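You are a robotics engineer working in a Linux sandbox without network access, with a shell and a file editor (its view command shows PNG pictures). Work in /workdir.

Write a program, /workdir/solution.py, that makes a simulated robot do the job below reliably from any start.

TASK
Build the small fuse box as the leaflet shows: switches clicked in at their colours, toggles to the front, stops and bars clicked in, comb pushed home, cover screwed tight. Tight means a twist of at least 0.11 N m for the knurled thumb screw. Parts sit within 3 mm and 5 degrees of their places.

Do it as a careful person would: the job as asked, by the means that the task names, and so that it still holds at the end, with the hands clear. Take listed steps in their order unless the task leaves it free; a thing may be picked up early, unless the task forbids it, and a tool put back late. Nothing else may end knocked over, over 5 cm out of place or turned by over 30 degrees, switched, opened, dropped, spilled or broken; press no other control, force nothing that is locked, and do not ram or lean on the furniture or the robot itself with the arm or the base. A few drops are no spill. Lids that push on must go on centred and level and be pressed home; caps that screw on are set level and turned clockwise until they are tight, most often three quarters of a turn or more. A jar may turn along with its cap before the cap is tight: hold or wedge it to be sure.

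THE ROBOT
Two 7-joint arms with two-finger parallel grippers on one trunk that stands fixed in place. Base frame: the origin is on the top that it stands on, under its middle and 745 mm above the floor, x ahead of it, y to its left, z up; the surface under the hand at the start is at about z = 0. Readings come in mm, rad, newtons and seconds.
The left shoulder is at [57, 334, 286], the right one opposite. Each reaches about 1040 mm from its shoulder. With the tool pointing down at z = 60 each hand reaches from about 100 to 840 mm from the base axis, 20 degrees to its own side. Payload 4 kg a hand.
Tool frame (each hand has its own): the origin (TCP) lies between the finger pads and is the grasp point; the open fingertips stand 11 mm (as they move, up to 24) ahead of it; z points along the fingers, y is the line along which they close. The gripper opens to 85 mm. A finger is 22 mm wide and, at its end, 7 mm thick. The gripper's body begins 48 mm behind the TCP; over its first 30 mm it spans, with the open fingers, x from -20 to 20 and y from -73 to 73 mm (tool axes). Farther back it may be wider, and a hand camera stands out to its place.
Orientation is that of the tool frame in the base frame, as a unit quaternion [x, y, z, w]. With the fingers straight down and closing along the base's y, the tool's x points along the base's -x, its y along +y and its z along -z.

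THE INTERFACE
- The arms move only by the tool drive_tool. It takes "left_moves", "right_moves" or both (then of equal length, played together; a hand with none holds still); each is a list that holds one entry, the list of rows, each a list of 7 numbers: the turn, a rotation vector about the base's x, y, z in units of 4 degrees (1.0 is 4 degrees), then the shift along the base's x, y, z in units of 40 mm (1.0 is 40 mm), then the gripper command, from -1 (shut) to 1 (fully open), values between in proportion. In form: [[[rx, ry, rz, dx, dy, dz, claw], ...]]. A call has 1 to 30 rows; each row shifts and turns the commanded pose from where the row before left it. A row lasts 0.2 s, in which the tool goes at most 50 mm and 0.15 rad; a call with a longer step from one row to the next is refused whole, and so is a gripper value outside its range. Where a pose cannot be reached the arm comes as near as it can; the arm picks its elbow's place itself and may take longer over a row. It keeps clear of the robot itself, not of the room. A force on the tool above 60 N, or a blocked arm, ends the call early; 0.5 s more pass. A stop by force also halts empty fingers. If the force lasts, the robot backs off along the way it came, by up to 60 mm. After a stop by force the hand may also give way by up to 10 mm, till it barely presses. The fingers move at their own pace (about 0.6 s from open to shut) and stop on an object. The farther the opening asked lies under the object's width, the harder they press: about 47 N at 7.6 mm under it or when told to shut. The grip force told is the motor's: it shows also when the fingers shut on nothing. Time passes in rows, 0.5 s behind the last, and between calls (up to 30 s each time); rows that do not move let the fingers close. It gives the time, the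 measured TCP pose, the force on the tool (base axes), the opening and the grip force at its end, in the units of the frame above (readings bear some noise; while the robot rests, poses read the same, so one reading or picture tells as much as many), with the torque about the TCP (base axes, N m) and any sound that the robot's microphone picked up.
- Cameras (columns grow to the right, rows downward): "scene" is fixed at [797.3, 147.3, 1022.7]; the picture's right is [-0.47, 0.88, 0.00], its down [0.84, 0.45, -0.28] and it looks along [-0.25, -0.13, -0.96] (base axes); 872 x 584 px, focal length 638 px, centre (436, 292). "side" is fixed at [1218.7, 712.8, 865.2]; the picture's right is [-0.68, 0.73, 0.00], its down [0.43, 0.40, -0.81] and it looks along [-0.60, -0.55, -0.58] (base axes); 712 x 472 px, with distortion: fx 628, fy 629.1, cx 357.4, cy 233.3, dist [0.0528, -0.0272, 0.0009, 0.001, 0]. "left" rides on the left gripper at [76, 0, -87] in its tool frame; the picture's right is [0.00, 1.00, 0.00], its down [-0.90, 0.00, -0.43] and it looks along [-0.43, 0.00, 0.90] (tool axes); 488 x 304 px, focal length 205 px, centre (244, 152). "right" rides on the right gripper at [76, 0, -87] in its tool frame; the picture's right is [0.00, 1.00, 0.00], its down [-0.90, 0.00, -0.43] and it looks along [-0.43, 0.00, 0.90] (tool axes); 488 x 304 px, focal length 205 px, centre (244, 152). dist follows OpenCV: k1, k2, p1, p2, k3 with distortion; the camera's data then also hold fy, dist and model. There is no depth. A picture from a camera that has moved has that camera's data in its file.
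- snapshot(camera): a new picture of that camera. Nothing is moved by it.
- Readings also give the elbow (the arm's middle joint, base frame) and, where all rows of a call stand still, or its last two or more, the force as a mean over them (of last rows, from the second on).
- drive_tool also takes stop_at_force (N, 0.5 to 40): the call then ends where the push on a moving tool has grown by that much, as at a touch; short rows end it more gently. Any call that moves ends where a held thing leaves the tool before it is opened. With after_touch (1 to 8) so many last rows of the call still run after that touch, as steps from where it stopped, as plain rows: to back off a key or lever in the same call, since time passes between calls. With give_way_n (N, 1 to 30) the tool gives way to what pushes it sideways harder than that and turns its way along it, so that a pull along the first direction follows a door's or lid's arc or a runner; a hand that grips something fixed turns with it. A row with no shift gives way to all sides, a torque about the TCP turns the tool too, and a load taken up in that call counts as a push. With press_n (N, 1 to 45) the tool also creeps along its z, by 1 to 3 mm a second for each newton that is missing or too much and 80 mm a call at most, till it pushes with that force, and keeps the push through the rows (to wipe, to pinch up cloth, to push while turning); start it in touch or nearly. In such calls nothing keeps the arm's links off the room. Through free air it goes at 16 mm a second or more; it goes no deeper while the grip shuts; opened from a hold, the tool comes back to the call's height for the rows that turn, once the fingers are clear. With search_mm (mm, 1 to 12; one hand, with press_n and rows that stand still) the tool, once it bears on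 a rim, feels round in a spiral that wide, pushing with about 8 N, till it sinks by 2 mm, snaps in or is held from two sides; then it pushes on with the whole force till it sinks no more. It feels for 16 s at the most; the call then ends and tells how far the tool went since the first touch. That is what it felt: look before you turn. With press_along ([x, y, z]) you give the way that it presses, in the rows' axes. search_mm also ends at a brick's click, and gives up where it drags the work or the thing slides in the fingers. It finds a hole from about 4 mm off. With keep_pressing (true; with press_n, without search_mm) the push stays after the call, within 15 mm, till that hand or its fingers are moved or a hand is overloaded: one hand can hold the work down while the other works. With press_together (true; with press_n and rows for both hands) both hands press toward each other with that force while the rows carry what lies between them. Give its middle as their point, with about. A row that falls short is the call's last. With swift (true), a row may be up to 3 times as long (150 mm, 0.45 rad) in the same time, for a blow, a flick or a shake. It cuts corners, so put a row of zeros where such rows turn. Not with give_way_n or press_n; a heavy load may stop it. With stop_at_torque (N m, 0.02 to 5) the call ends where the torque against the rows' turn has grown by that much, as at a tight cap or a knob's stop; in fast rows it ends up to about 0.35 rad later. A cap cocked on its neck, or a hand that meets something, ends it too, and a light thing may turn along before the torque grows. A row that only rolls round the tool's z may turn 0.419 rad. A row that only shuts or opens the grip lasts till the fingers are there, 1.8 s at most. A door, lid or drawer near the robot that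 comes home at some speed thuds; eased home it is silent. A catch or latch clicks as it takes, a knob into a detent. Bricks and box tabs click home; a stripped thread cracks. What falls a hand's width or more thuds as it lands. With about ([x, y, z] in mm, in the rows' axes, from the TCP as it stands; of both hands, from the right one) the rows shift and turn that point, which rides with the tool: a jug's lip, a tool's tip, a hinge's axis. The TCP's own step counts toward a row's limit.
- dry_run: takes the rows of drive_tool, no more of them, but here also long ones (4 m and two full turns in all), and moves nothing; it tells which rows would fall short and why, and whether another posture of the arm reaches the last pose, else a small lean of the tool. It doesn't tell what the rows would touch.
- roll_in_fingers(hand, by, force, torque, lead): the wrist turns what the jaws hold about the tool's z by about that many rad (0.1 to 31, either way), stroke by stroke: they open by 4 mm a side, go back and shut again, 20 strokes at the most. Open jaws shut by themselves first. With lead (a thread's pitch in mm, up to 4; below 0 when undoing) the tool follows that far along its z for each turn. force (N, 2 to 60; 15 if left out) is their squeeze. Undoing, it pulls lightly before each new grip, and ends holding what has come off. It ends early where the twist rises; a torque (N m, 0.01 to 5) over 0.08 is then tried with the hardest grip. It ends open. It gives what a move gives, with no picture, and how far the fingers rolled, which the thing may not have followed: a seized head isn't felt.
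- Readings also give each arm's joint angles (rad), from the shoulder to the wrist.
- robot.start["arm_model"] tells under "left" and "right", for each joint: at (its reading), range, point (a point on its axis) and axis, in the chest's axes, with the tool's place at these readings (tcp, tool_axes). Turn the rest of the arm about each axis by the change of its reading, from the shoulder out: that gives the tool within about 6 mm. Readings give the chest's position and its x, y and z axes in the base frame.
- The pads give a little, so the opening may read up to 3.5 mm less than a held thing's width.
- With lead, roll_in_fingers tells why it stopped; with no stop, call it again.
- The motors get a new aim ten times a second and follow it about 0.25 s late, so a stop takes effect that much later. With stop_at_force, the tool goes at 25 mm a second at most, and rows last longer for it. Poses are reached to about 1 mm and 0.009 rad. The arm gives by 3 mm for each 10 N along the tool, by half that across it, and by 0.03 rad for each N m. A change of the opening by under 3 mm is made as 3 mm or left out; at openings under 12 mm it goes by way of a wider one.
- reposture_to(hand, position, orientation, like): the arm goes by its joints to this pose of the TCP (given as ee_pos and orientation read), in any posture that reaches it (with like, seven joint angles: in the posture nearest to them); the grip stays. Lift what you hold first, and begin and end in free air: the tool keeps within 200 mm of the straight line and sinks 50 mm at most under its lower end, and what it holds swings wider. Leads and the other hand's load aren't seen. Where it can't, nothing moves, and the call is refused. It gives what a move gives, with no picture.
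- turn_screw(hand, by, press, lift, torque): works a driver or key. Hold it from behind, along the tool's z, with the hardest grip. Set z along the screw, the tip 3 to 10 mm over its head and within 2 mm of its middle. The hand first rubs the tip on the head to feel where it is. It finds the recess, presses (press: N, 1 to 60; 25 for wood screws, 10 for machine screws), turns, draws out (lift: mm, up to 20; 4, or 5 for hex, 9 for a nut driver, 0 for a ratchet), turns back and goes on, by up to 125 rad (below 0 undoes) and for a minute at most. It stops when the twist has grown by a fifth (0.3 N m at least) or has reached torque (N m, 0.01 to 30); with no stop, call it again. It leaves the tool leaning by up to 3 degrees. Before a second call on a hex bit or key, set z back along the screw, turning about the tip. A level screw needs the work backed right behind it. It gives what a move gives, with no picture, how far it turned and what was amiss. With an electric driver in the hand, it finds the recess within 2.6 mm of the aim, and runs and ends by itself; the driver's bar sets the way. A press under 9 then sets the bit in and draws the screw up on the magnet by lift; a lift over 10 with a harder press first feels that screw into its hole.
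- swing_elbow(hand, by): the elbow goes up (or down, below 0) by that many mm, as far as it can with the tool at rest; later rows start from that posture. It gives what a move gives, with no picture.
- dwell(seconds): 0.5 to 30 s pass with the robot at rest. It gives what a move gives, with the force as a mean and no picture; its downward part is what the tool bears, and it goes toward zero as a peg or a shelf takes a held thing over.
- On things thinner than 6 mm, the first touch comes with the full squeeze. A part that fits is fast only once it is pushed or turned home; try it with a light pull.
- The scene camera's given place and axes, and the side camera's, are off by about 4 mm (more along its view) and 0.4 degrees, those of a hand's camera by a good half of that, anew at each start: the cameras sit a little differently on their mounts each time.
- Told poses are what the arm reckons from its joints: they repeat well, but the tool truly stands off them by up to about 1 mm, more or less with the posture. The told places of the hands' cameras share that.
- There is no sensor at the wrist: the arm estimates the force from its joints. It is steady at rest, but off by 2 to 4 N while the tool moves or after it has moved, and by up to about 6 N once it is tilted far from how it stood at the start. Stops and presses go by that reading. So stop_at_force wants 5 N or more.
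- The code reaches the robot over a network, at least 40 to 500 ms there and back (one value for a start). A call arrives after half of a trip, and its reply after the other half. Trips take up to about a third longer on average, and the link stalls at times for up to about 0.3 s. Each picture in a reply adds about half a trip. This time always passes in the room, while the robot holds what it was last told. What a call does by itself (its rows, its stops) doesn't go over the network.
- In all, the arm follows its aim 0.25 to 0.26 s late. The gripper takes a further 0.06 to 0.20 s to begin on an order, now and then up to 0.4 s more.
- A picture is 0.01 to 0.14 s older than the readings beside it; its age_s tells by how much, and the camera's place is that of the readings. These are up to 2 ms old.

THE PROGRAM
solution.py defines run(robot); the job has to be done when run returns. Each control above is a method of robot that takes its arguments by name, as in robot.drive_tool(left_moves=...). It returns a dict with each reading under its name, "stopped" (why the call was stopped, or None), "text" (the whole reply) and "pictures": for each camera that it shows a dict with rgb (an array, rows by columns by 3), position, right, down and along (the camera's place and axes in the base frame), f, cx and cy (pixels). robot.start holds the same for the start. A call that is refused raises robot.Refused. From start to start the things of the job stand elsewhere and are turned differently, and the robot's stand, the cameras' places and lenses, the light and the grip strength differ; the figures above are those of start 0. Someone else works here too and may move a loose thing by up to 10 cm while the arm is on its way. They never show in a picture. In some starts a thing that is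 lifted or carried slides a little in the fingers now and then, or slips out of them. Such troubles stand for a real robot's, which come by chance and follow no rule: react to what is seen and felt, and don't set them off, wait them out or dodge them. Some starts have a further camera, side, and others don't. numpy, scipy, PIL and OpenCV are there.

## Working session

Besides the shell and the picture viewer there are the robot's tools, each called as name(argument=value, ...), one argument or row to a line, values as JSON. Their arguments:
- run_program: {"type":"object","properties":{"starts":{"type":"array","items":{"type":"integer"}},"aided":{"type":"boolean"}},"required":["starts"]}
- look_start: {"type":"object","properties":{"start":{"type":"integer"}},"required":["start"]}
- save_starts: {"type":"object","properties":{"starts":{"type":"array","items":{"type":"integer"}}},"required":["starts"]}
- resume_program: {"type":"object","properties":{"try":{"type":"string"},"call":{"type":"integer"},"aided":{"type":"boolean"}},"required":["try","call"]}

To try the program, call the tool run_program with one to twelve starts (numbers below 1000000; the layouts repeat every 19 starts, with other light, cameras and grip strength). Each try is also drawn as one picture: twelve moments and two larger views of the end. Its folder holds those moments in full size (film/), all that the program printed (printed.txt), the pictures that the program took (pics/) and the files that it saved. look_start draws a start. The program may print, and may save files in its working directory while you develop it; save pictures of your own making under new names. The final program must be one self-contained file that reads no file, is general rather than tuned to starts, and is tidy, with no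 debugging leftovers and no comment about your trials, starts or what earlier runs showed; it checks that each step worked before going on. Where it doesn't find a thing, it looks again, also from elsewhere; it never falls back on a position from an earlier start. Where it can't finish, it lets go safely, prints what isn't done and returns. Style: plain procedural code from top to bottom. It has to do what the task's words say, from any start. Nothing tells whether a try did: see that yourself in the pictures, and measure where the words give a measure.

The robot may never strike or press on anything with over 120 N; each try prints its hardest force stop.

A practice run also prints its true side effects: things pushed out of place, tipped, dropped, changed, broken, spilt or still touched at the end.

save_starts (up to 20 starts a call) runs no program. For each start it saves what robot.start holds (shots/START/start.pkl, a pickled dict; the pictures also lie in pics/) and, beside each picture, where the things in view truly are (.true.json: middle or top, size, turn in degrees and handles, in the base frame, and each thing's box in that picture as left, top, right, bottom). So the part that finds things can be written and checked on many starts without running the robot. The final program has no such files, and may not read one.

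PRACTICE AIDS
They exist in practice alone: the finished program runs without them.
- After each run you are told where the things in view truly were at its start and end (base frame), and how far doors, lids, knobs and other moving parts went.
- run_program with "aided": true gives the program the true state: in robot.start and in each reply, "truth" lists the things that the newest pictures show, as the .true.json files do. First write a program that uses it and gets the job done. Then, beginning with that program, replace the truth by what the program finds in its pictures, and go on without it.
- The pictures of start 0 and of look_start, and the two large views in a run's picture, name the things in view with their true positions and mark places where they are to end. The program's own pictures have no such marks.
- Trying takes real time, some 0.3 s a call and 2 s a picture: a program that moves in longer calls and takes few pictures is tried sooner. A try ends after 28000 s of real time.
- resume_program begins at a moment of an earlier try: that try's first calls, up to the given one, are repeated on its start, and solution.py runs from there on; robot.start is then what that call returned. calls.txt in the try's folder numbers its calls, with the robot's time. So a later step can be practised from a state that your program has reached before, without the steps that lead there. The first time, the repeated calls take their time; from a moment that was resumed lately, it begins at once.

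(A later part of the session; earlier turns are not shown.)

View /workdir/pics/v.png

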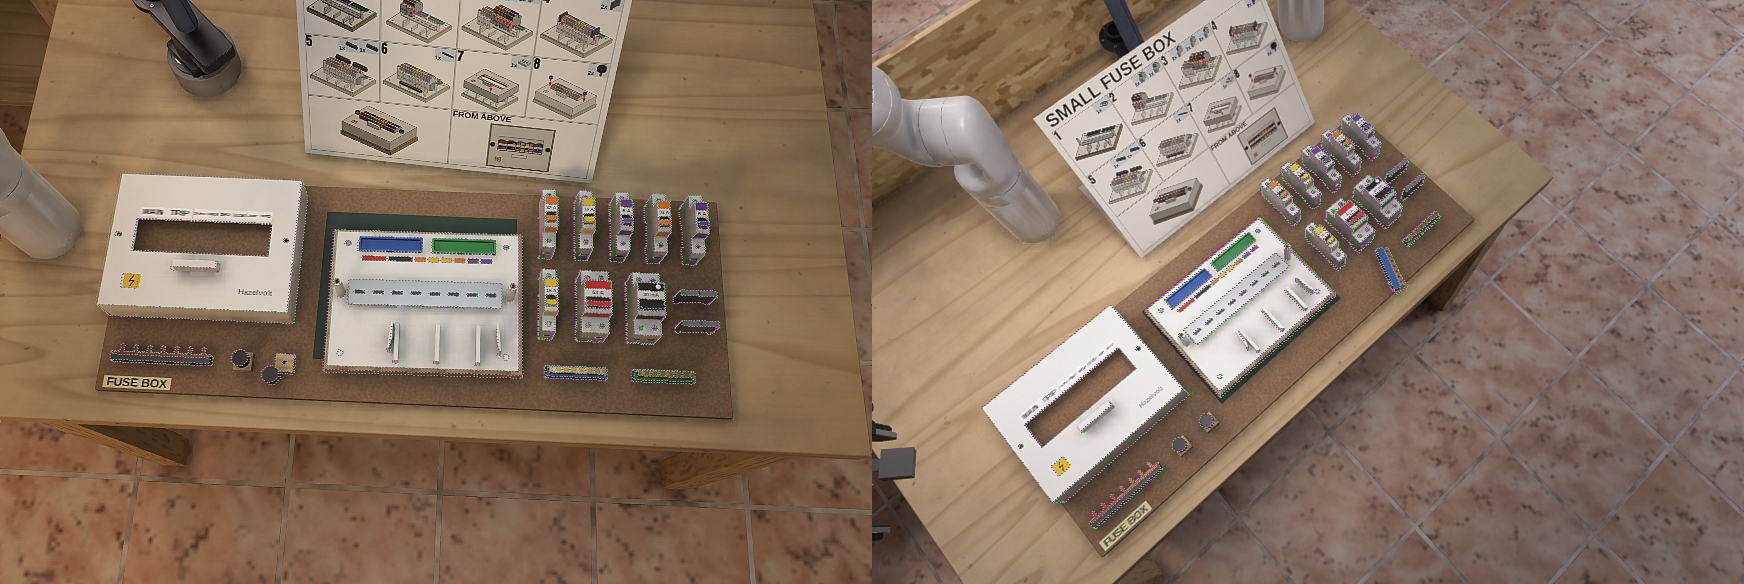

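```bash
cd /workdir && ls && wc -l src/*.py && cat src/00_head.py src/05_colours.py src/10_geometry.py src/20_arm.py src/25_debug.py
```

```text
build.py
cam.py
dev
lay.py
log.txt
mont.py
pics
runs
shots
solution.py
src
src_023
start0
   10 src/00_head.py
   26 src/05_colours.py
   69 src/10_geometry.py
  164 src/20_arm.py
   16 src/25_debug.py
  170 src/30_shapes.py
  231 src/35_parts.py
  235 src/40_pictures.py
  257 src/45_finding.py
  180 src/50_planning.py
  193 src/60_handling.py
  252 src/65_fasten.py
   59 src/70_job.py
 1862 total
"""Builds the small fuse box as its leaflet shows."""

import re
from functools import cache
from types import SimpleNamespace

import cv2
import numpy as np
from scipy.spatial.transform import Rotation

# Colours of top faces, as logarithms relative to the mat: brightness, red over green, green over blue;
# then how much each of the three varies. Side faces are darker and paler.
PALETTE = {
    "mat": (0.0, 0.0, 0.0, 0.28, 0.04, 0.045),
    "pad": (-0.35, -0.43, -0.16, 0.28, 0.06, 0.04),
    "table": (0.45, -0.055, 0.02, 0.22, 0.04, 0.05),
    "white": (0.91, -0.2, -0.21, 0.25, 0.05, 0.05),
    "grey": (0.68, -0.19, -0.2, 0.27, 0.05, 0.05),
    "steel": (0.7, -0.22, -0.24, 0.35, 0.045, 0.045),
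    "slate": (0.04, -0.19, -0.22, 0.27, 0.06, 0.06),
    "dark": (-0.3, -0.18, -0.22, 0.35, 0.06, 0.06),
    "red": (0.1, 0.75, -0.17, 0.3, 0.3, 0.07),
    "orange": (0.33, 0.33, 0.35, 0.3, 0.12, 0.28),
    "yellow": (0.48, -0.02, 0.8, 0.25, 0.06, 0.38),
    "purple": (0.25, 0.1, -0.78, 0.27, 0.11, 0.2),
    "blue": (0.05, -0.5, -0.72, 0.33, 0.15, 0.15),
    "green": (-0.02, -0.8, 0.25, 0.33, 0.22, 0.14),
    "brass": (0.3, -0.06, 0.2, 0.5, 0.1, 0.28),
    "copper": (-0.08, 0.26, 0.14, 0.42, 0.1, 0.15),
    "wood": (0.35, -0.04, 0.04, 0.33, 0.06, 0.08),
    "mask": (-0.8, -0.12, -0.15, 0.5, 0.08, 0.08),
}
COLOURS = list(PALETTE)
TONES = np.float32(list(PALETTE.values()))
TONES = np.float32([*TONES, *(TONES * [1, 0.8, 0.8, 1.1, 1, 1] - [0.48, 0, 0, 0, 0, 0])])
MAT, PAD, TABLE, MASK = map(COLOURS.index, ("mat", "pad", "table", "mask"))
# ---------------------------------------------------------------- geometry

def turn(vector):
    """Rotation matrix of a rotation vector."""
    return cv2.Rodrigues(np.asarray(vector, float).reshape(3, 1))[0]


def turn_vector(matrix):
    return Rotation.from_matrix(matrix[:3, :3]).as_rotvec()


def pose_of(matrix=None, place=(0, 0, 0)):
    pose = np.eye(4)
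    if matrix is not None:
        pose[:3, :3] = matrix
    pose[:3, 3] = place
    return pose


def shift(x=0.0, y=0.0, z=0.0):
    return pose_of(None, (x, y, z))


def about_x(degrees):
    return pose_of(turn([np.radians(degrees), 0, 0]))


def about_y(degrees):
    return pose_of(turn([0, np.radians(degrees), 0]))


def about_z(degrees):
    return pose_of(turn([0, 0, np.radians(degrees)]))


def inverse(pose):
    back = pose[:3, :3].T
    return pose_of(back, -back @ pose[:3, 3])


def apply(pose, points):
    return np.asarray(points, float) @ pose[:3, :3].T + pose[:3, 3]


def unit(vector):
    return vector / np.maximum(np.linalg.norm(vector, axis=-1, keepdims=True), 1e-12)


def placed(pose, place):
    """The same orientation at another place."""
    return pose_of(pose[:3, :3], place)


def raised(pose, height):
    """The same pose at another height."""
    return placed(pose, (pose[0, 3], pose[1, 3], height))


def gap_between(a, b):
    """Distance in mm and angle in degrees between two poses."""
    angle = np.linalg.norm(turn_vector(a[:3, :3] @ b[:3, :3].T))
    return np.linalg.norm(a[:3, 3] - b[:3, 3]), np.degrees(angle)


def heading(vector):
    return np.degrees(np.arctan2(vector[1], vector[0]))


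POINT_DOWN = about_y(180)
# ---------------------------------------------------------------- the arms

HANDS = ("left", "right")
OPEN = 85.0

state = SimpleNamespace()
state.calls = 0  #DBG


class Dropped(Exception):
    """The held thing has slipped out of the fingers."""


def log(*words):  #DBG
    text = " ".join(f"{word:.2f}" if isinstance(word, (float, np.floating)) else np.array2string(word, precision=1, suppress_small=True, separator=",").replace(" ", "") if isinstance(word, np.ndarray) else str(word) for word in words)  #DBG
    open("log.txt", "a").write(f"[{state.calls} {state.readings['clock']:.0f}] {text}\n")  #DBG
#DBG
#DBG
def command(name, **arguments):
    """One call of the robot; its readings are kept."""
    state.calls += 1  #DBG
    reply = getattr(state.robot, name)(**arguments)
    if reply.get("stopped") or "heard" in reply["text"] or "out of reach" in reply["text"]: log("  *", name, str(reply.get("stopped"))[:90], re.findall(r"heard: (.*)", reply["text"]), "out of reach" * ("out of reach" in reply["text"]))  #DBG
    state.readings.update(reply)
    state.heard += re.findall(r"heard: (.*)", reply["text"])
    return reply


def tool(hand):
    matrix = Rotation.from_quat(state.readings[hand + "_orientation"]).as_matrix()
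    return pose_of(matrix, state.readings[hand + "_ee_pos"])


def joints(hand):
    return np.array(state.readings[hand + "_joint angles"])


def force(hand):
    return np.array(state.readings[hand + "_wrist_force"])


def opening(hand):
    return state.readings[hand + "_grip_width"]


def other(hand):
    return "left" if hand == "right" else "right"


def check_grip(hand):
    if state.held and state.held.hand == hand and (opening(hand) < 1.5 or "left the tool" in state.readings["text"]):
        raise Dropped


def chain(hand, angles):
    """Tool pose, joint points and joint axes of an arm at these joint angles."""
    model = state.arms[hand]
    matrix, offset = np.eye(3), model.chest
    points, axes = [], []
    for point, axis, change in zip(model.point, unit(model.axis), angles - model.at):
        points.append(matrix @ point + offset)
        axes.append(matrix @ axis)
        matrix = matrix @ turn(axis * change)
        offset = points[-1] - matrix @ point
    return pose_of(matrix @ model.tool_axes.T, matrix @ model.tcp + offset), np.array(points), np.array(axes)


def posture_for(hand, goal):
    """Joint angles for a tool pose with the elbow at its highest, and their strain (0 easy, over 1 at a limit)."""
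    model = state.arms[hand]
    upper, fore, last = model.lengths
    wrist = goal[:3, 3] - last * goal[:3, 2] - model.shoulder
    bend = (wrist @ wrist - upper ** 2 - fore ** 2) / (2 * upper * fore)
    if abs(bend) > 0.975:
        return None, np.inf
    bend, swing = np.arccos(bend), np.arctan2(wrist[1], wrist[0])
    lift = np.arctan2(np.hypot(*wrist[:2]), wrist[2]) - np.arctan2(fore * np.sin(bend), upper + fore * np.cos(bend))
    rest = (turn([0, 0, swing]) @ turn([0, lift + bend, 0])).T @ goal[:3, :3] @ model.upright.T
    side = 1 if rest[0, 2] > 0 else -1
    angles = model.signs * [swing, lift, 0, bend, np.arctan2(side * rest[1, 2], side * rest[0, 2]),
                            side * np.arccos(np.clip(rest[2, 2], -1, 1)),
                            np.arctan2(side * rest[2, 1], -side * rest[2, 0])]
    room = np.minimum(angles - model.range[:, 0], model.range[:, 1] - angles)
    tight = np.r_[1 - room / 0.3, 1 - (bend - 0.25) / 0.4, 1 - abs(angles[5]) / 0.4]
    return angles, np.maximum(tight, 0).sum() + (np.inf if room.min() < 0.04 else 0)


def between(start, goal, step=45.0):
    """Poses on the straight way to the goal, a row apart."""
    rotation, way = turn_vector(goal @ inverse(start)), goal[:3, 3] - start[:3, 3]
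    count = int(max(np.linalg.norm(way) / step, np.linalg.norm(rotation) / 0.14)) + 1
    return [pose_of(turn(rotation * part) @ start[:3, :3], start[:3, 3] + way * part)
            for part in np.arange(1, count + 1) / count]


def drive(hand, poses, width=None, **options):
    """Play the poses as rows. Gives the last reply."""
    if width is not None:
        state.width[hand] = width
    claw = float(np.clip(2 * state.width[hand] / OPEN - 1, -1, 1))
    for first in range(0, len(poses), 30):
        rows, last = [], state.aim[hand]
        for pose in poses[first:first + 30]:
            rotation = np.degrees(turn_vector(pose @ inverse(last))) / 4
            rows.append([*map(float, rotation), *map(float, (pose[:3, 3] - last[:3, 3]) / 40), claw])
            last = pose
        reply = command("drive_tool", **{hand + "_moves": [rows]}, **options)
        cut_short = reply["stopped"] or "out of reach" in reply["text"]
        state.aim[hand] = tool(hand) if cut_short else last
        check_grip(hand)
        if cut_short:
            break
    return reply


def move(hand, *goals, width=None, step=45.0, **options):
    """Go straight from one goal to the next."""
    starts = [state.aim[hand], *goals]
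    return drive(hand, [pose for start, goal in zip(starts, goals) for pose in between(start, goal, step)],
                 width, **options)


def settle(hand, goal, width=None, step=45.0):
    """Go to a goal in free air and take out what the arm stands off its aim."""
    move(hand, goal, width=width, step=step)
    for _ in range(2):
        distance, angle = gap_between(tool(hand), goal)
        if distance < 0.5 and angle < 0.3:
            break
        state.aim[hand] = tool(hand)
        move(hand, goal)
    return gap_between(tool(hand), goal)[0] < 2.5


def set_fingers(hand, width):
    return drive(hand, [state.aim[hand]], width)


def reposture(hand, goal, angles, splits=2):
    """Go by the joints to a pose with these angles; a way that is refused is tried in halves."""
    try:
        command("reposture_to", hand=hand, position=goal[:3, 3].tolist(), like=angles.tolist(),
                orientation=Rotation.from_matrix(goal[:3, :3]).as_quat().tolist())
    except state.robot.Refused as refusal:  #DBG    except state.robot.Refused:
        log("REFUSED", str(refusal)[:200])  #DBG
        if splits:
            halfway = (joints(hand) + angles) / 2
            reposture(hand, chain(hand, halfway)[0], halfway, splits - 1)
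            reposture(hand, goal, angles, splits - 1)
    state.aim[hand] = tool(hand)
    check_grip(hand)


def take_over(robot):
    start = robot.start
    state.robot, state.readings, state.heard, state.held, state.arms = robot, dict(start), [], None, {}
    for hand in HANDS:
        model = SimpleNamespace(**{key: np.array(value, float) for key, value in start["arm_model"][hand].items()})
        model.chest, state.arms[hand] = np.array(start["chest position"], float), model
        pose, points, axes = chain(hand, np.zeros(7))
        model.shoulder, model.upright = np.r_[points[0, :2], points[1, 2]], pose[:3, :3]
        model.lengths, model.signs = np.diff(np.r_[points[1::2, 2], pose[2, 3]]), np.sign(axes.sum(axis=1))
    state.aim = {hand: tool(hand) for hand in HANDS}
    state.width = {hand: OPEN for hand in HANDS}
import os, pickle, time, resource  #DBG
#DBG
#DBG
def dump(camera, data):  #DBG
    record = dict(call=state.calls, camera=camera, data={k: v for k, v in data.items() if k != "rgb"},  #DBG
                  jpg=cv2.imencode(".png", np.asarray(data["rgb"]))[1], mount=dict(state.mount), mat_tones=dict(state.mat_tones),  #DBG
                  readings={k: v for k, v in state.readings.items() if k not in ("pictures", "arm_model")},  #DBG
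                  things=[{k: v for k, v in vars(t).items() if k not in ("kind", "views")} for t in state.things], built=list(state.built),  #DBG
                  bench=getattr(state, "bench", None), held=[t is state.held for t in state.things], lens=state.lens, width=dict(state.width), aim=dict(state.aim))  #DBG
    with open("dump.pkl", "ab") as file:  #DBG
        pickle.dump(record, file)  #DBG
#DBG
#DBG
state.built = []  #DBG
TEST = eval(open("/workdir/dev/test.txt").read())  #DBG
CHANCE = np.random.default_rng(int(time.time() * 1000) % 100000 + os.getpid())  #DBG
```

```bash
cd /workdir && cat src/30_shapes.py src/35_parts.py
```

```text
# ---------------------------------------------------------------- shapes made of blocks

MAP_ORIGIN = np.array([200, 900])


def block(colour, x, y, z, frame=None, is_round=False):
    """A box between the given bounds, or the upright cylinder that fills them."""
    bounds = np.array([x, y, z], float)
    pose = shift(*bounds.mean(axis=1))
    return (pose if frame is None else frame @ pose), np.abs(bounds[:, 1] - bounds[:, 0]) / 2, is_round, colour


def disc(colour, x, y, radius, z, frame=None):
    return block(colour, (x - radius, x + radius), (y - radius, y + radius), z, frame, True)


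def span(middle, width):
    return middle - width / 2, middle + width / 2


def shape_of(blocks):
    poses, halves, rounds, colours = zip(*blocks)
    return SimpleNamespace(poses=np.array(poses), halves=np.array(halves), rounds=np.array(rounds),
                           colours=np.array([COLOURS.index(colour) for colour in colours]))


def joined(items):
    """One shape in the base frame from (shape, pose) pairs."""
    return SimpleNamespace(poses=np.concatenate([pose @ shape.poses for shape, pose in items]),
                           halves=np.concatenate([shape.halves for shape, _ in items]),
                           rounds=np.concatenate([shape.rounds for shape, _ in items]),
                           colours=np.concatenate([shape.colours for shape, _ in items]))


def cast(shape, eye, rays):
    """Distance, block number (-1 for none) and surface normal of what each unit ray hits first."""
    offsets = shape.poses[:, :3, 3] - eye
    aside = (offsets ** 2).sum(axis=1)[:, None] - (offsets @ rays.T) ** 2
    blocks, numbers = np.nonzero(aside < (shape.halves ** 2).sum(axis=1)[:, None])
    axes, halves, rounds = shape.poses[blocks, :3, :3], shape.halves[blocks], shape.rounds[blocks]
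    start = np.einsum("bi,bij->bj", -offsets, shape.poses[:, :3, :3])[blocks]
    way = np.einsum("pi,pij->pj", rays[numbers], axes) + 1e-12
    enter = (-np.sign(way) * halves - start) / way
    leave = (np.sign(way) * halves - start) / way
    flat = (way[:, :2] ** 2).sum(axis=1)
    nearest = -(start[:, :2] * way[:, :2]).sum(axis=1) / flat
    chord = nearest ** 2 - ((start[:, :2] ** 2).sum(axis=1) - halves[:, 0] ** 2) / flat
    chord = np.sign(chord) * np.sqrt(np.abs(chord))
    enter[rounds, :2], leave[rounds, :2] = (nearest - chord)[rounds, None], (nearest + chord)[rounds, None]
    depth = enter.max(axis=1)
    hits = np.flatnonzero((depth < leave.min(axis=1)) & (depth > 0))
    hits = hits[np.argsort(-depth[hits])]
    side = enter[hits].argmax(axis=1)
    facing = -np.eye(3)[side] * np.sign(way[hits])
    curved = rounds[hits] & (side < 2)
    facing[curved] = unit((start[hits] + way[hits] * depth[hits, None])[curved] * [1, 1, 0])
    distance, found, normals = np.full(len(rays), 1e6), np.full(len(rays), -1), np.zeros((len(rays), 3))
    distance[numbers[hits]], found[numbers[hits]] = depth[hits], blocks[hits]
    normals[numbers[hits]] = np.einsum("pij,pj->pi", axes[hits], facing)
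    return distance, found, normals


def spread(length, spacing):
    """Evenly spread places between -1 and 1 on a stretch of this length."""
    count = max(1, int(round(length / spacing)))
    return (np.arange(count) + 0.5) * 2 / count - 1


def edge_points(shape, eye, spacing):
    """Points on all edges and outlines of the blocks, seen or not: places, directions, block numbers."""
    places, directions, numbers = [], [], []
    for number, (pose, half, is_round) in enumerate(zip(shape.poses, shape.halves, shape.rounds)):
        lines, points, tangents = [], [], []
        if is_round:
            angles = np.pi * spread(max(2 * np.pi * half[0], 8 * spacing), spacing)
            ring = np.c_[np.cos(angles), np.sin(angles), 0 * angles]
            for level in (1, -1) if half[2] > 0.5 else (1,):
                points.append((ring + [0, 0, level]) * half)
                tangents.append(np.cross([0, 0, 1], ring))
            seen_from = apply(inverse(pose), eye)
            aside = np.arccos(min(1, half[0] / np.hypot(*seen_from[:2])))
            for angle in np.radians(heading(seen_from)) + np.array([aside, -aside]):
                lines.append((2, np.array([np.cos(angle), np.sin(angle), 0])))
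        else:
            signs = [(1, -1) if size > 0.5 else (1,) for size in half]
            lines = [(axis, np.roll([0, a, b], axis)) for axis in range(3)
                     for a in signs[(axis + 1) % 3] for b in signs[(axis + 2) % 3]]
        for axis, corner in lines:
            if half[axis] > 0.4 * spacing:
                along = spread(2 * half[axis], spacing)[:, None] * np.eye(3)[axis]
                points.append((corner + along) * half)
                tangents.append(0 * along + np.eye(3)[axis])
        if points:
            places.append(apply(pose, np.concatenate(points)))
            directions.append(np.concatenate(tangents) @ pose[:3, :3].T)
            numbers.append(np.full(len(places[-1]), number))
    return np.concatenate(places), np.concatenate(directions), np.concatenate(numbers)


def surface_points(shape, count):
    """About so many points spread over the outside: places, normals, the area each stands for, colours."""
    faces = []
    for pose, half, is_round, colour in zip(shape.poses, shape.halves, shape.rounds, shape.colours):
        for axis in (2,) if is_round else range(3):
            area = (np.pi if is_round else 4) * half.prod() / half[axis]
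            faces += [(area, pose, half, is_round, colour, axis, side) for side in (1, -1)]
        if is_round:
            faces.append((4 * np.pi * half[0] * half[2], pose, half, True, colour, 0, 0))
    share, columns = sum(face[0] for face in faces) / count, []
    for area, pose, half, is_round, colour, axis, side in faces:
        if area < 0.1 * share:
            continue
        number = int(area / share) + 1
        even, mixed = spread(number, 1), (np.arange(number) * 1.236068 + 1) % 2 - 1
        if is_round:
            ring = np.c_[np.cos(np.pi * mixed), np.sin(np.pi * mixed), 0 * even]
            normals = 0 * ring + [0, 0, side] if side else ring
            points = normals + (ring * np.sqrt((even[:, None] + 1) / 2) if side else np.outer(even, [0, 0, 1]))
        else:
            normals = np.tile(side * np.eye(3)[axis], (number, 1))
            points = normals.copy()
            points[:, [k for k in np.argsort(-half) if k != axis]] = np.c_[even, mixed]
        columns.append((apply(pose, points * half), normals @ pose[:3, :3].T, np.full(number, area / number),
                        np.full(number, colour)))
    places, normals, areas, colours = map(np.concatenate, zip(*columns))
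    outside = ~within(shape, places + 0.05 * normals)
    return SimpleNamespace(places=places[outside], normals=normals[outside], areas=areas[outside],
                           colours=colours[outside])


def within(shape, points, margin=0.0):
    """Which points lie in the shape, or no farther than the margin from it."""
    local = np.abs((points - shape.poses[:, None, :3, 3]) @ shape.poses[:, :3, :3])
    local[shape.rounds, :, 0] = np.linalg.norm(local[shape.rounds, :, :2], axis=2)
    return (local < shape.halves[:, None] + margin).all(axis=2).any(axis=0)


def corners(shape):
    signs = np.indices((2, 2, 2)).reshape(3, -1).T * 2 - 1
    return np.concatenate([apply(pose, signs * half) for pose, half in zip(shape.poses, shape.halves)])


def outline_points(shape, spacing):
    """Points that stand for the shape when it is tested for room."""
    edges = edge_points(shape, np.array([1e4, 0, 0]), spacing)[0]
    return np.r_[edges, surface_points(shape, len(edges) // 2).places]


def height_map(items, margin=0):
    """How high the (shape, pose) pairs stand at each square millimetre, widened by the margin."""
    image = np.zeros((1800, 1400), np.float32)
    shape = joined(items)
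    outlines = corners(shape).reshape(-1, 8, 3)
    for number in np.flatnonzero(shape.rounds & (shape.poses[:, 2, 2] > 0.99)):
        ring = [about_z(45 * corner)[:3, 0] * 1.05 + [0, 0, 1] for corner in range(8)]
        outlines[number] = apply(shape.poses[number], ring * shape.halves[number])
    for outline in outlines[np.argsort(outlines[:, :, 2].max(axis=1))]:
        hull = cv2.convexHull(np.int32(16 * (outline[:, :2] + MAP_ORIGIN)))
        cv2.fillConvexPoly(image, hull, outline[:, 2].max(), shift=4)
    return cv2.dilate(image, cv2.getStructuringElement(cv2.MORPH_ELLIPSE, (2 * margin + 1, 2 * margin + 1)))


def height_at(image, points):
    columns, rows = np.int32(points[:, :2] + MAP_ORIGIN + 0.5).T
    return image.take(rows * image.shape[1] + columns, mode="clip")


def clearance(image, points):
    """How far the points stay over a height map."""
    return (points[:, 2] - height_at(image, points)).min()
# ---------------------------------------------------------------- the kit (mm; y to the back, z up from the foot)

TABLE_TOP, MAT_TOP, PAD_TOP = 5.0, 9.0, 11.0
MAT_X, MAT_Y = 420.0, 155.0
PLATE_TOP, RAIL_TOP, RAIL_Y = 22.0, 29.5, 5.0
POST_X, POST_TOP = 113.2, 69.0
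POCKET_X, POCKET_Y = 50.0, 76.0
RIB_TOP, COMB_X, COMB_Y = 37.0, 27.0, -38.0
NOTCH, SHOULDER, NOSE_TOP = 5.5, 44.0, 66.0
COVER_TOP, HANDLE_Y = 50.5, -39.0
COVER_DROP, SCREW_DROP, THREAD = 20.0, 6.8, 5.2
SWITCH_ROW = [("red", 36), ("dark", 36), ("orange", 18), ("yellow", 18), ("yellow", 18), ("orange", 18),
              ("purple", 18), ("purple", 18)]
SWITCH_X = np.cumsum([width for _, width in SWITCH_ROW]) - [width / 2 for _, width in SWITCH_ROW] - 90


def switch_blocks(colour, width):
    side, top = span(0, width - 0.4), span(NOSE_TOP, 0.4)
    blocks = [block("grey", side, (-42.5, 42.5), (NOTCH, SHOULDER)),
              block("grey", side, (-42.5, -18.2), (0, NOTCH + 1)),
              block("grey", side, (18.2, 42.5), (0, NOTCH + 1)),
              block("grey", side, (-22.5, 22.5), (SHOULDER - 1, NOSE_TOP)),
              block(colour, span(0, width - 2.6), (10.2, 21.1), top),
              block("dark", span(0, width - 4.6), (-16.9, -0.9), top),
              block(colour, span(0, width - 5), (-15.8, -9.4), (NOSE_TOP, 74)),
              block(colour, span(0, width - 2.6), span(-22.5, 0.4), (48.6, 64.7))]
    for x in np.arange(9 - width / 2, width / 2, 18):
        for end in (1, -1):
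            blocks.append(disc("slate", x, 33.1 * end, 3.3, span(SHOULDER, 0.2)))
            blocks.append(block("dark", span(x, 9), span(42.5 * end, 0.2), (17.4, 23.5)))
    return blocks


def stop_blocks():
    side = span(0, 7.8)
    return [block("slate", side, (-24, 24), (NOTCH, 34)),
            block("slate", side, (-24, -18.2), (0, NOTCH + 1)), block("slate", side, (18.2, 24), (0, NOTCH + 1))]


def bar_blocks(colour):
    return [block(colour, (-40, 40), (-7, 7), (0, 12)), block("brass", span(0, 74), span(0, 7.8), (11, 21.6))]


def comb_blocks():
    return [block("slate", span(0, 131.6), (-11.5, 0.2), (0, 13.6)),
            block("copper", span(0, 127), (-4.3, -0.4), span(13.6, 0.6)),
            *[block("copper", span(18 * tooth, 4.3), (-1, 11.4), (6, 7.5)) for tooth in range(-3, 4)]]


def screw_blocks():
    return [disc("dark", 0, 0, 11, (12, 26)), disc("dark", 0, 0, 2.5, (0, 13))]


def holder_blocks():
    return [block("wood", (-12, 12), (-12, 12), (0, 12)), disc("dark", 0, 0, 2.8, span(12, 0.2))]


def cover_blocks():
    lid, wall, paint = (COVER_TOP - 2.5, COVER_TOP), (0, COVER_TOP), span(COVER_TOP, 0.2)
    blocks = [block("white", (-125, 125), (-95, RAIL_Y - 23.3), lid),
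              block("white", (-125, 125), (RAIL_Y + 23.3, 95), lid),
              block("white", span(0, 59.5), span(HANDLE_Y, 11.5), (COVER_TOP - 1, 68)),
              block("yellow", (-96.2, -74.3), (-70.8, -51.4), paint)]
    for end in (1, -1):
        blocks += [block("white", (90.4 * end, 125 * end), (-95, 95), lid),
                   block("white", (122.5 * end, 125 * end), (-95, 95), wall),
                   block("white", (-125, 125), (92.5 * end, 95 * end), wall),
                   disc("dark", POST_X * end, RAIL_Y, 3.1, paint)]
    return blocks


def base_blocks():
    paint, rim = span(PLATE_TOP, 0.2), (PLATE_TOP, 26.4)
    blocks = [block("wood", (-130, 130), (-99, 99), (0, 16.2)),
              block("white", span(0, 250.2), span(0, 190.2), (15, PLATE_TOP)),
              block("steel", span(0, 204.7), span(RAIL_Y, 34.9), (RAIL_TOP - 1.2, RAIL_TOP))]
    blocks += [block(colour, span(x, width - 3.4), (52.9, 59.3), paint)
               for x, (colour, width) in zip(SWITCH_X, SWITCH_ROW)]
    blocks += [block("dark", span(25 * slot, 13.7), span(RAIL_Y, 4.6), span(RAIL_TOP, 0.2))
               for slot in np.arange(-3.5, 4)]
    blocks += [block("white", span(x, 5.7), (-89, -39.5), (PLATE_TOP, RIB_TOP)) for x in (-35, 18, 71)]
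    for colour, end in (("blue", -1), ("green", 1)):
        pocket = shift(POCKET_X * end, POCKET_Y)
        guide = shift(COMB_X + 68.5 * end, -39.6) @ about_z(4.7 * end)
        blocks += [block(colour, (-41, 41), (-8, 8), span(PLATE_TOP, 0.6), pocket),
                   block("white", span(0, 3.3), (-35.4, 0), (PLATE_TOP, 44.5), guide),
                   disc("white", POST_X * end, RAIL_Y, 5.9, (PLATE_TOP, POST_TOP)),
                   disc("brass", POST_X * end, RAIL_Y, 3.4, span(POST_TOP, 0.2))]
        for side in (1, -1):
            blocks += [block(colour, (-43.5, 43.5), (7.6 * side, 10.3 * side), rim, pocket),
                       block(colour, (40.8 * side, 43.5 * side), (-10.3, 10.3), rim, pocket),
                       disc("steel", 108.2 * end, 77.2 * side, 3.7, span(PLATE_TOP, 0.6))]
    return blocks


def bench_blocks():
    """The mat, its pad and label, and the table top round it."""
    return [block("mat", (-MAT_X, MAT_X), (-MAT_Y, MAT_Y), (0, 4)), block("pad", (-135, 135), (-100, 115), (3, 6)),
            block("mask", (-414, -320), (-154, -133), (3, 4.2)),
            block("table", (-MAT_X - 30, MAT_X + 30), (-MAT_Y - 25, MAT_Y + 25), (-0.5, 0))]


def leaflet_blocks():
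    """The room behind the mat in which the leaflet leans, in steps."""
    return [block("mask", (-260, 260), (MAT_Y + 12 + 0.58 * height, MAT_Y + 200), (height, height + 15))
            for height in range(0, 270, 15)]


def fingertip(width):
    """How far the fingertips stand ahead of the TCP at this opening."""
    return np.sqrt(57.4 ** 2 - (width / 2 - 5.5) ** 2) - 32.8


def gripper_blocks(width, colour="dark"):
    """The hand in its tool frame."""
    tip, inner = fingertip(width), width / 2
    knuckle = np.array([65 + 0.12 * width, -66 - 0.3 * width])
    blocks = [block(colour, (-20, 20), (-42, 42), (-105, -48))]
    for side in (about_z(0), about_z(180)):
        blocks += [block(colour, (-11, 11), (inner, inner + 7), (tip - 37, tip), side),
                   block(colour, (-9, 9), (inner + 6, inner + 13), (tip - 40, tip - 6), side),
                   block(colour, (-14, 14), (inner + 3, inner + 21), (tip - 52, tip - 36), side)]
        for start, end, across in (([inner + 25, tip - 44], knuckle - [7, 0], 14), ([inner + 8, tip - 46], [13, -80], 20)):
            way = np.subtract(end, start)
            link = side @ shift(0, *start) @ about_x(heading(way))
            blocks.append(block(colour, (-across, across), (-3, np.hypot(*way)), (-7, 7), link))
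    return blocks


def wrist_blocks():
    """What stands behind the hand: the wrist, a plug and the camera."""
    return [disc("dark", 0, 0, 45, (-330, -102)), block("dark", (-56, -30), (-18, 18), (-124, -86)),
            block("dark", (35, 100), (-21, 21), (-128, -86))]


def arm_blocks(hand):
    """An arm as it stands, roughly, in the base frame."""
    pose, points, _ = chain(hand, joints(hand))
    ends, blocks = [*points[1::2], pose[:3, 3]], []
    for start, end in zip(ends, ends[1:]):
        way = end - start
        frame = shift(*start) @ about_z(heading(way)) @ about_y(heading([way[2], np.hypot(*way[:2])]))
        blocks.append(disc("mask", 0, 0, 70, (-50, np.linalg.norm(way) + 30), frame))
    return blocks


def grips_at(place, closing, width, leans, seats=(), depth=8.0):
    """Ways to hold a thing with the fingertips down to this place, closing along this heading.

    The hand leans about that heading, either way; from the side it reaches so deep beyond the place.
    With the leans named in seats, the thing can be put into its seat.
    """
    grips = []
    for lean in sorted({side * lean for lean in leans for side in (1, -1)}):
        sine, cosine = np.sin(np.radians(lean)), np.cos(np.radians(lean))
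        tips = shift(np.sign(lean) * (11 * abs(cosine) - depth) * (abs(lean) >= 30), 0, 11 * abs(sine)) @ about_y(lean)
        pose = shift(*place) @ about_z(closing - 90) @ tips @ POINT_DOWN @ shift(z=-fingertip(width))
        grips += [SimpleNamespace(pose=pose @ about_z(flip), width=width, seats=abs(lean) in seats) for flip in (0, 180)]
    return grips


def kind_of(blocks, rests=(), period=360, step=4.0, points=700, grips=()):
    """A kind of thing: its shape, the ways it can rest (as poses of its middle), and the ways to hold it.

    Upright, it looks the same after a turn by the period. It is searched for at the given step.
    """
    shape = shape_of(blocks)
    low, high = corners(shape).min(axis=0), corners(shape).max(axis=0)
    middle = (low + high) / 2
    rests = [shift(z=np.abs(rest[2, :3]) @ (high - middle)) @ rest for rest in [np.eye(4), *rests]]
    surface = surface_points(shape, points)
    surface.areas *= np.where(np.isin(surface.colours, [COLOURS.index(colour) for colour, _ in SWITCH_ROW]), 2.5, 1)
    return SimpleNamespace(blocks=blocks, shape=shape, middle=middle, size=high - low, rests=rests, period=period,
                           step=step, surface=surface, grips=grips, big=high[0] - low[0] > 200,
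                           outline=outline_points(shape, step))


def built_kind(blocks):
    """The base with what is built on it; what lies hidden under something is left out of its looks."""
    kind = kind_of(blocks, [], 360, 10.0, 4000)
    tops = height_at(height_map([(kind.shape, np.eye(4))]), kind.surface.places + 2 * kind.surface.normals)
    kind.surface = SimpleNamespace(**{key: column[kind.surface.places[:, 2] > tops - 1]
                                      for key, column in vars(kind.surface).items()})
    return kind


def switch_kind(colour, width):
    grips = grips_at((0, 0, SHOULDER + 2.5), 90, 45, LEANS, [0], 7.2) + grips_at((0, 0, 30), 0, width - 0.4, LEANS)
    for aside in (4, -4) if width < 22 else ():
        grips += grips_at((aside, 0, SHOULDER + 2.5), 90, 45, [0], [0])
    return kind_of(switch_blocks(colour, width), [about_y(90), about_y(-90), about_x(90), about_x(-90)], grips=grips)


def stop_kind():
    grips = grips_at((0, 0, 14), 0, 7.8, LEANS + STEEP) + grips_at((0, 0, 6), 90, 48, LEANS[1:] + STEEP, depth=2.7)
    for aside in (9, -9):
        grips += grips_at((aside, 0, 17), 90, 48, [0], [0])
    return kind_of(stop_blocks(), [about_y(90), about_x(90), about_x(180)], 180, 3.0, grips=grips)


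def bar_kind(colour):
    grips = grips_at((0, 0, 13), 90, 7.8, LEANS[:3], [0]) + grips_at((0, 0, 1.3), 0, 80, LEANS + STEEP, depth=5.7)
    return kind_of(bar_blocks(colour), [about_x(90), about_x(180)], 180, grips=grips)


def comb_kind():
    return kind_of(comb_blocks(), [about_x(90), about_x(180)], grips=grips_at((0, -5.6, 8.5), 90, 11.8, LEANS[:3], [0]))


def cover_kind():
    grips = grips_at((0, HANDLE_Y + 3, COVER_TOP + 1.5), 0, 59.5, LEANS[:3], [0])
    for grip in grips:
        grip.seats &= grip.pose[1, 0] > 0  # only from this side does the camera see through the window
    grips += grips_at((0, HANDLE_Y, COVER_TOP + 1.5), 90, 11.5, LEANS[:3])
    return kind_of(cover_blocks(), [], 360, 10.0, 3000, grips)


def screw_kind():
    grips = grips_at((0, 0, 13), 0, 22, LEANS + STEEP, LEANS[:6])
    for closing in range(30, 180, 30):
        grips += grips_at((0, 0, 13), closing, 22, LEANS[:2], LEANS)
    return kind_of(screw_blocks(), [about_x(90), about_x(180)], 30, 3.0, 400, grips)


LEANS, STEEP = [0, 20, 30, 38, 45, 52, 70, 90], [110, 122, 135]
WRIST_OUTLINE = outline_points(shape_of(wrist_blocks()), 8)
LEAFLET, PEDESTAL = shape_of(leaflet_blocks()), shape_of([disc("mask", 0, 0, 47, (0, 400))])
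KINDS = {"bench": kind_of(bench_blocks(), [], 180, 16.0, 5000), "base": kind_of(base_blocks(), [], 360, 10.0, 3000),
         "holder": kind_of(holder_blocks(), [], 90, 3.0, 400), "end stop": stop_kind(), "blue bar": bar_kind("blue"),
         "green bar": bar_kind("green"), "comb": comb_kind(), "cover": cover_kind(), "screw": screw_kind(),
         **{colour + " switch": switch_kind(colour, width) for colour, width in SWITCH_ROW}}
```

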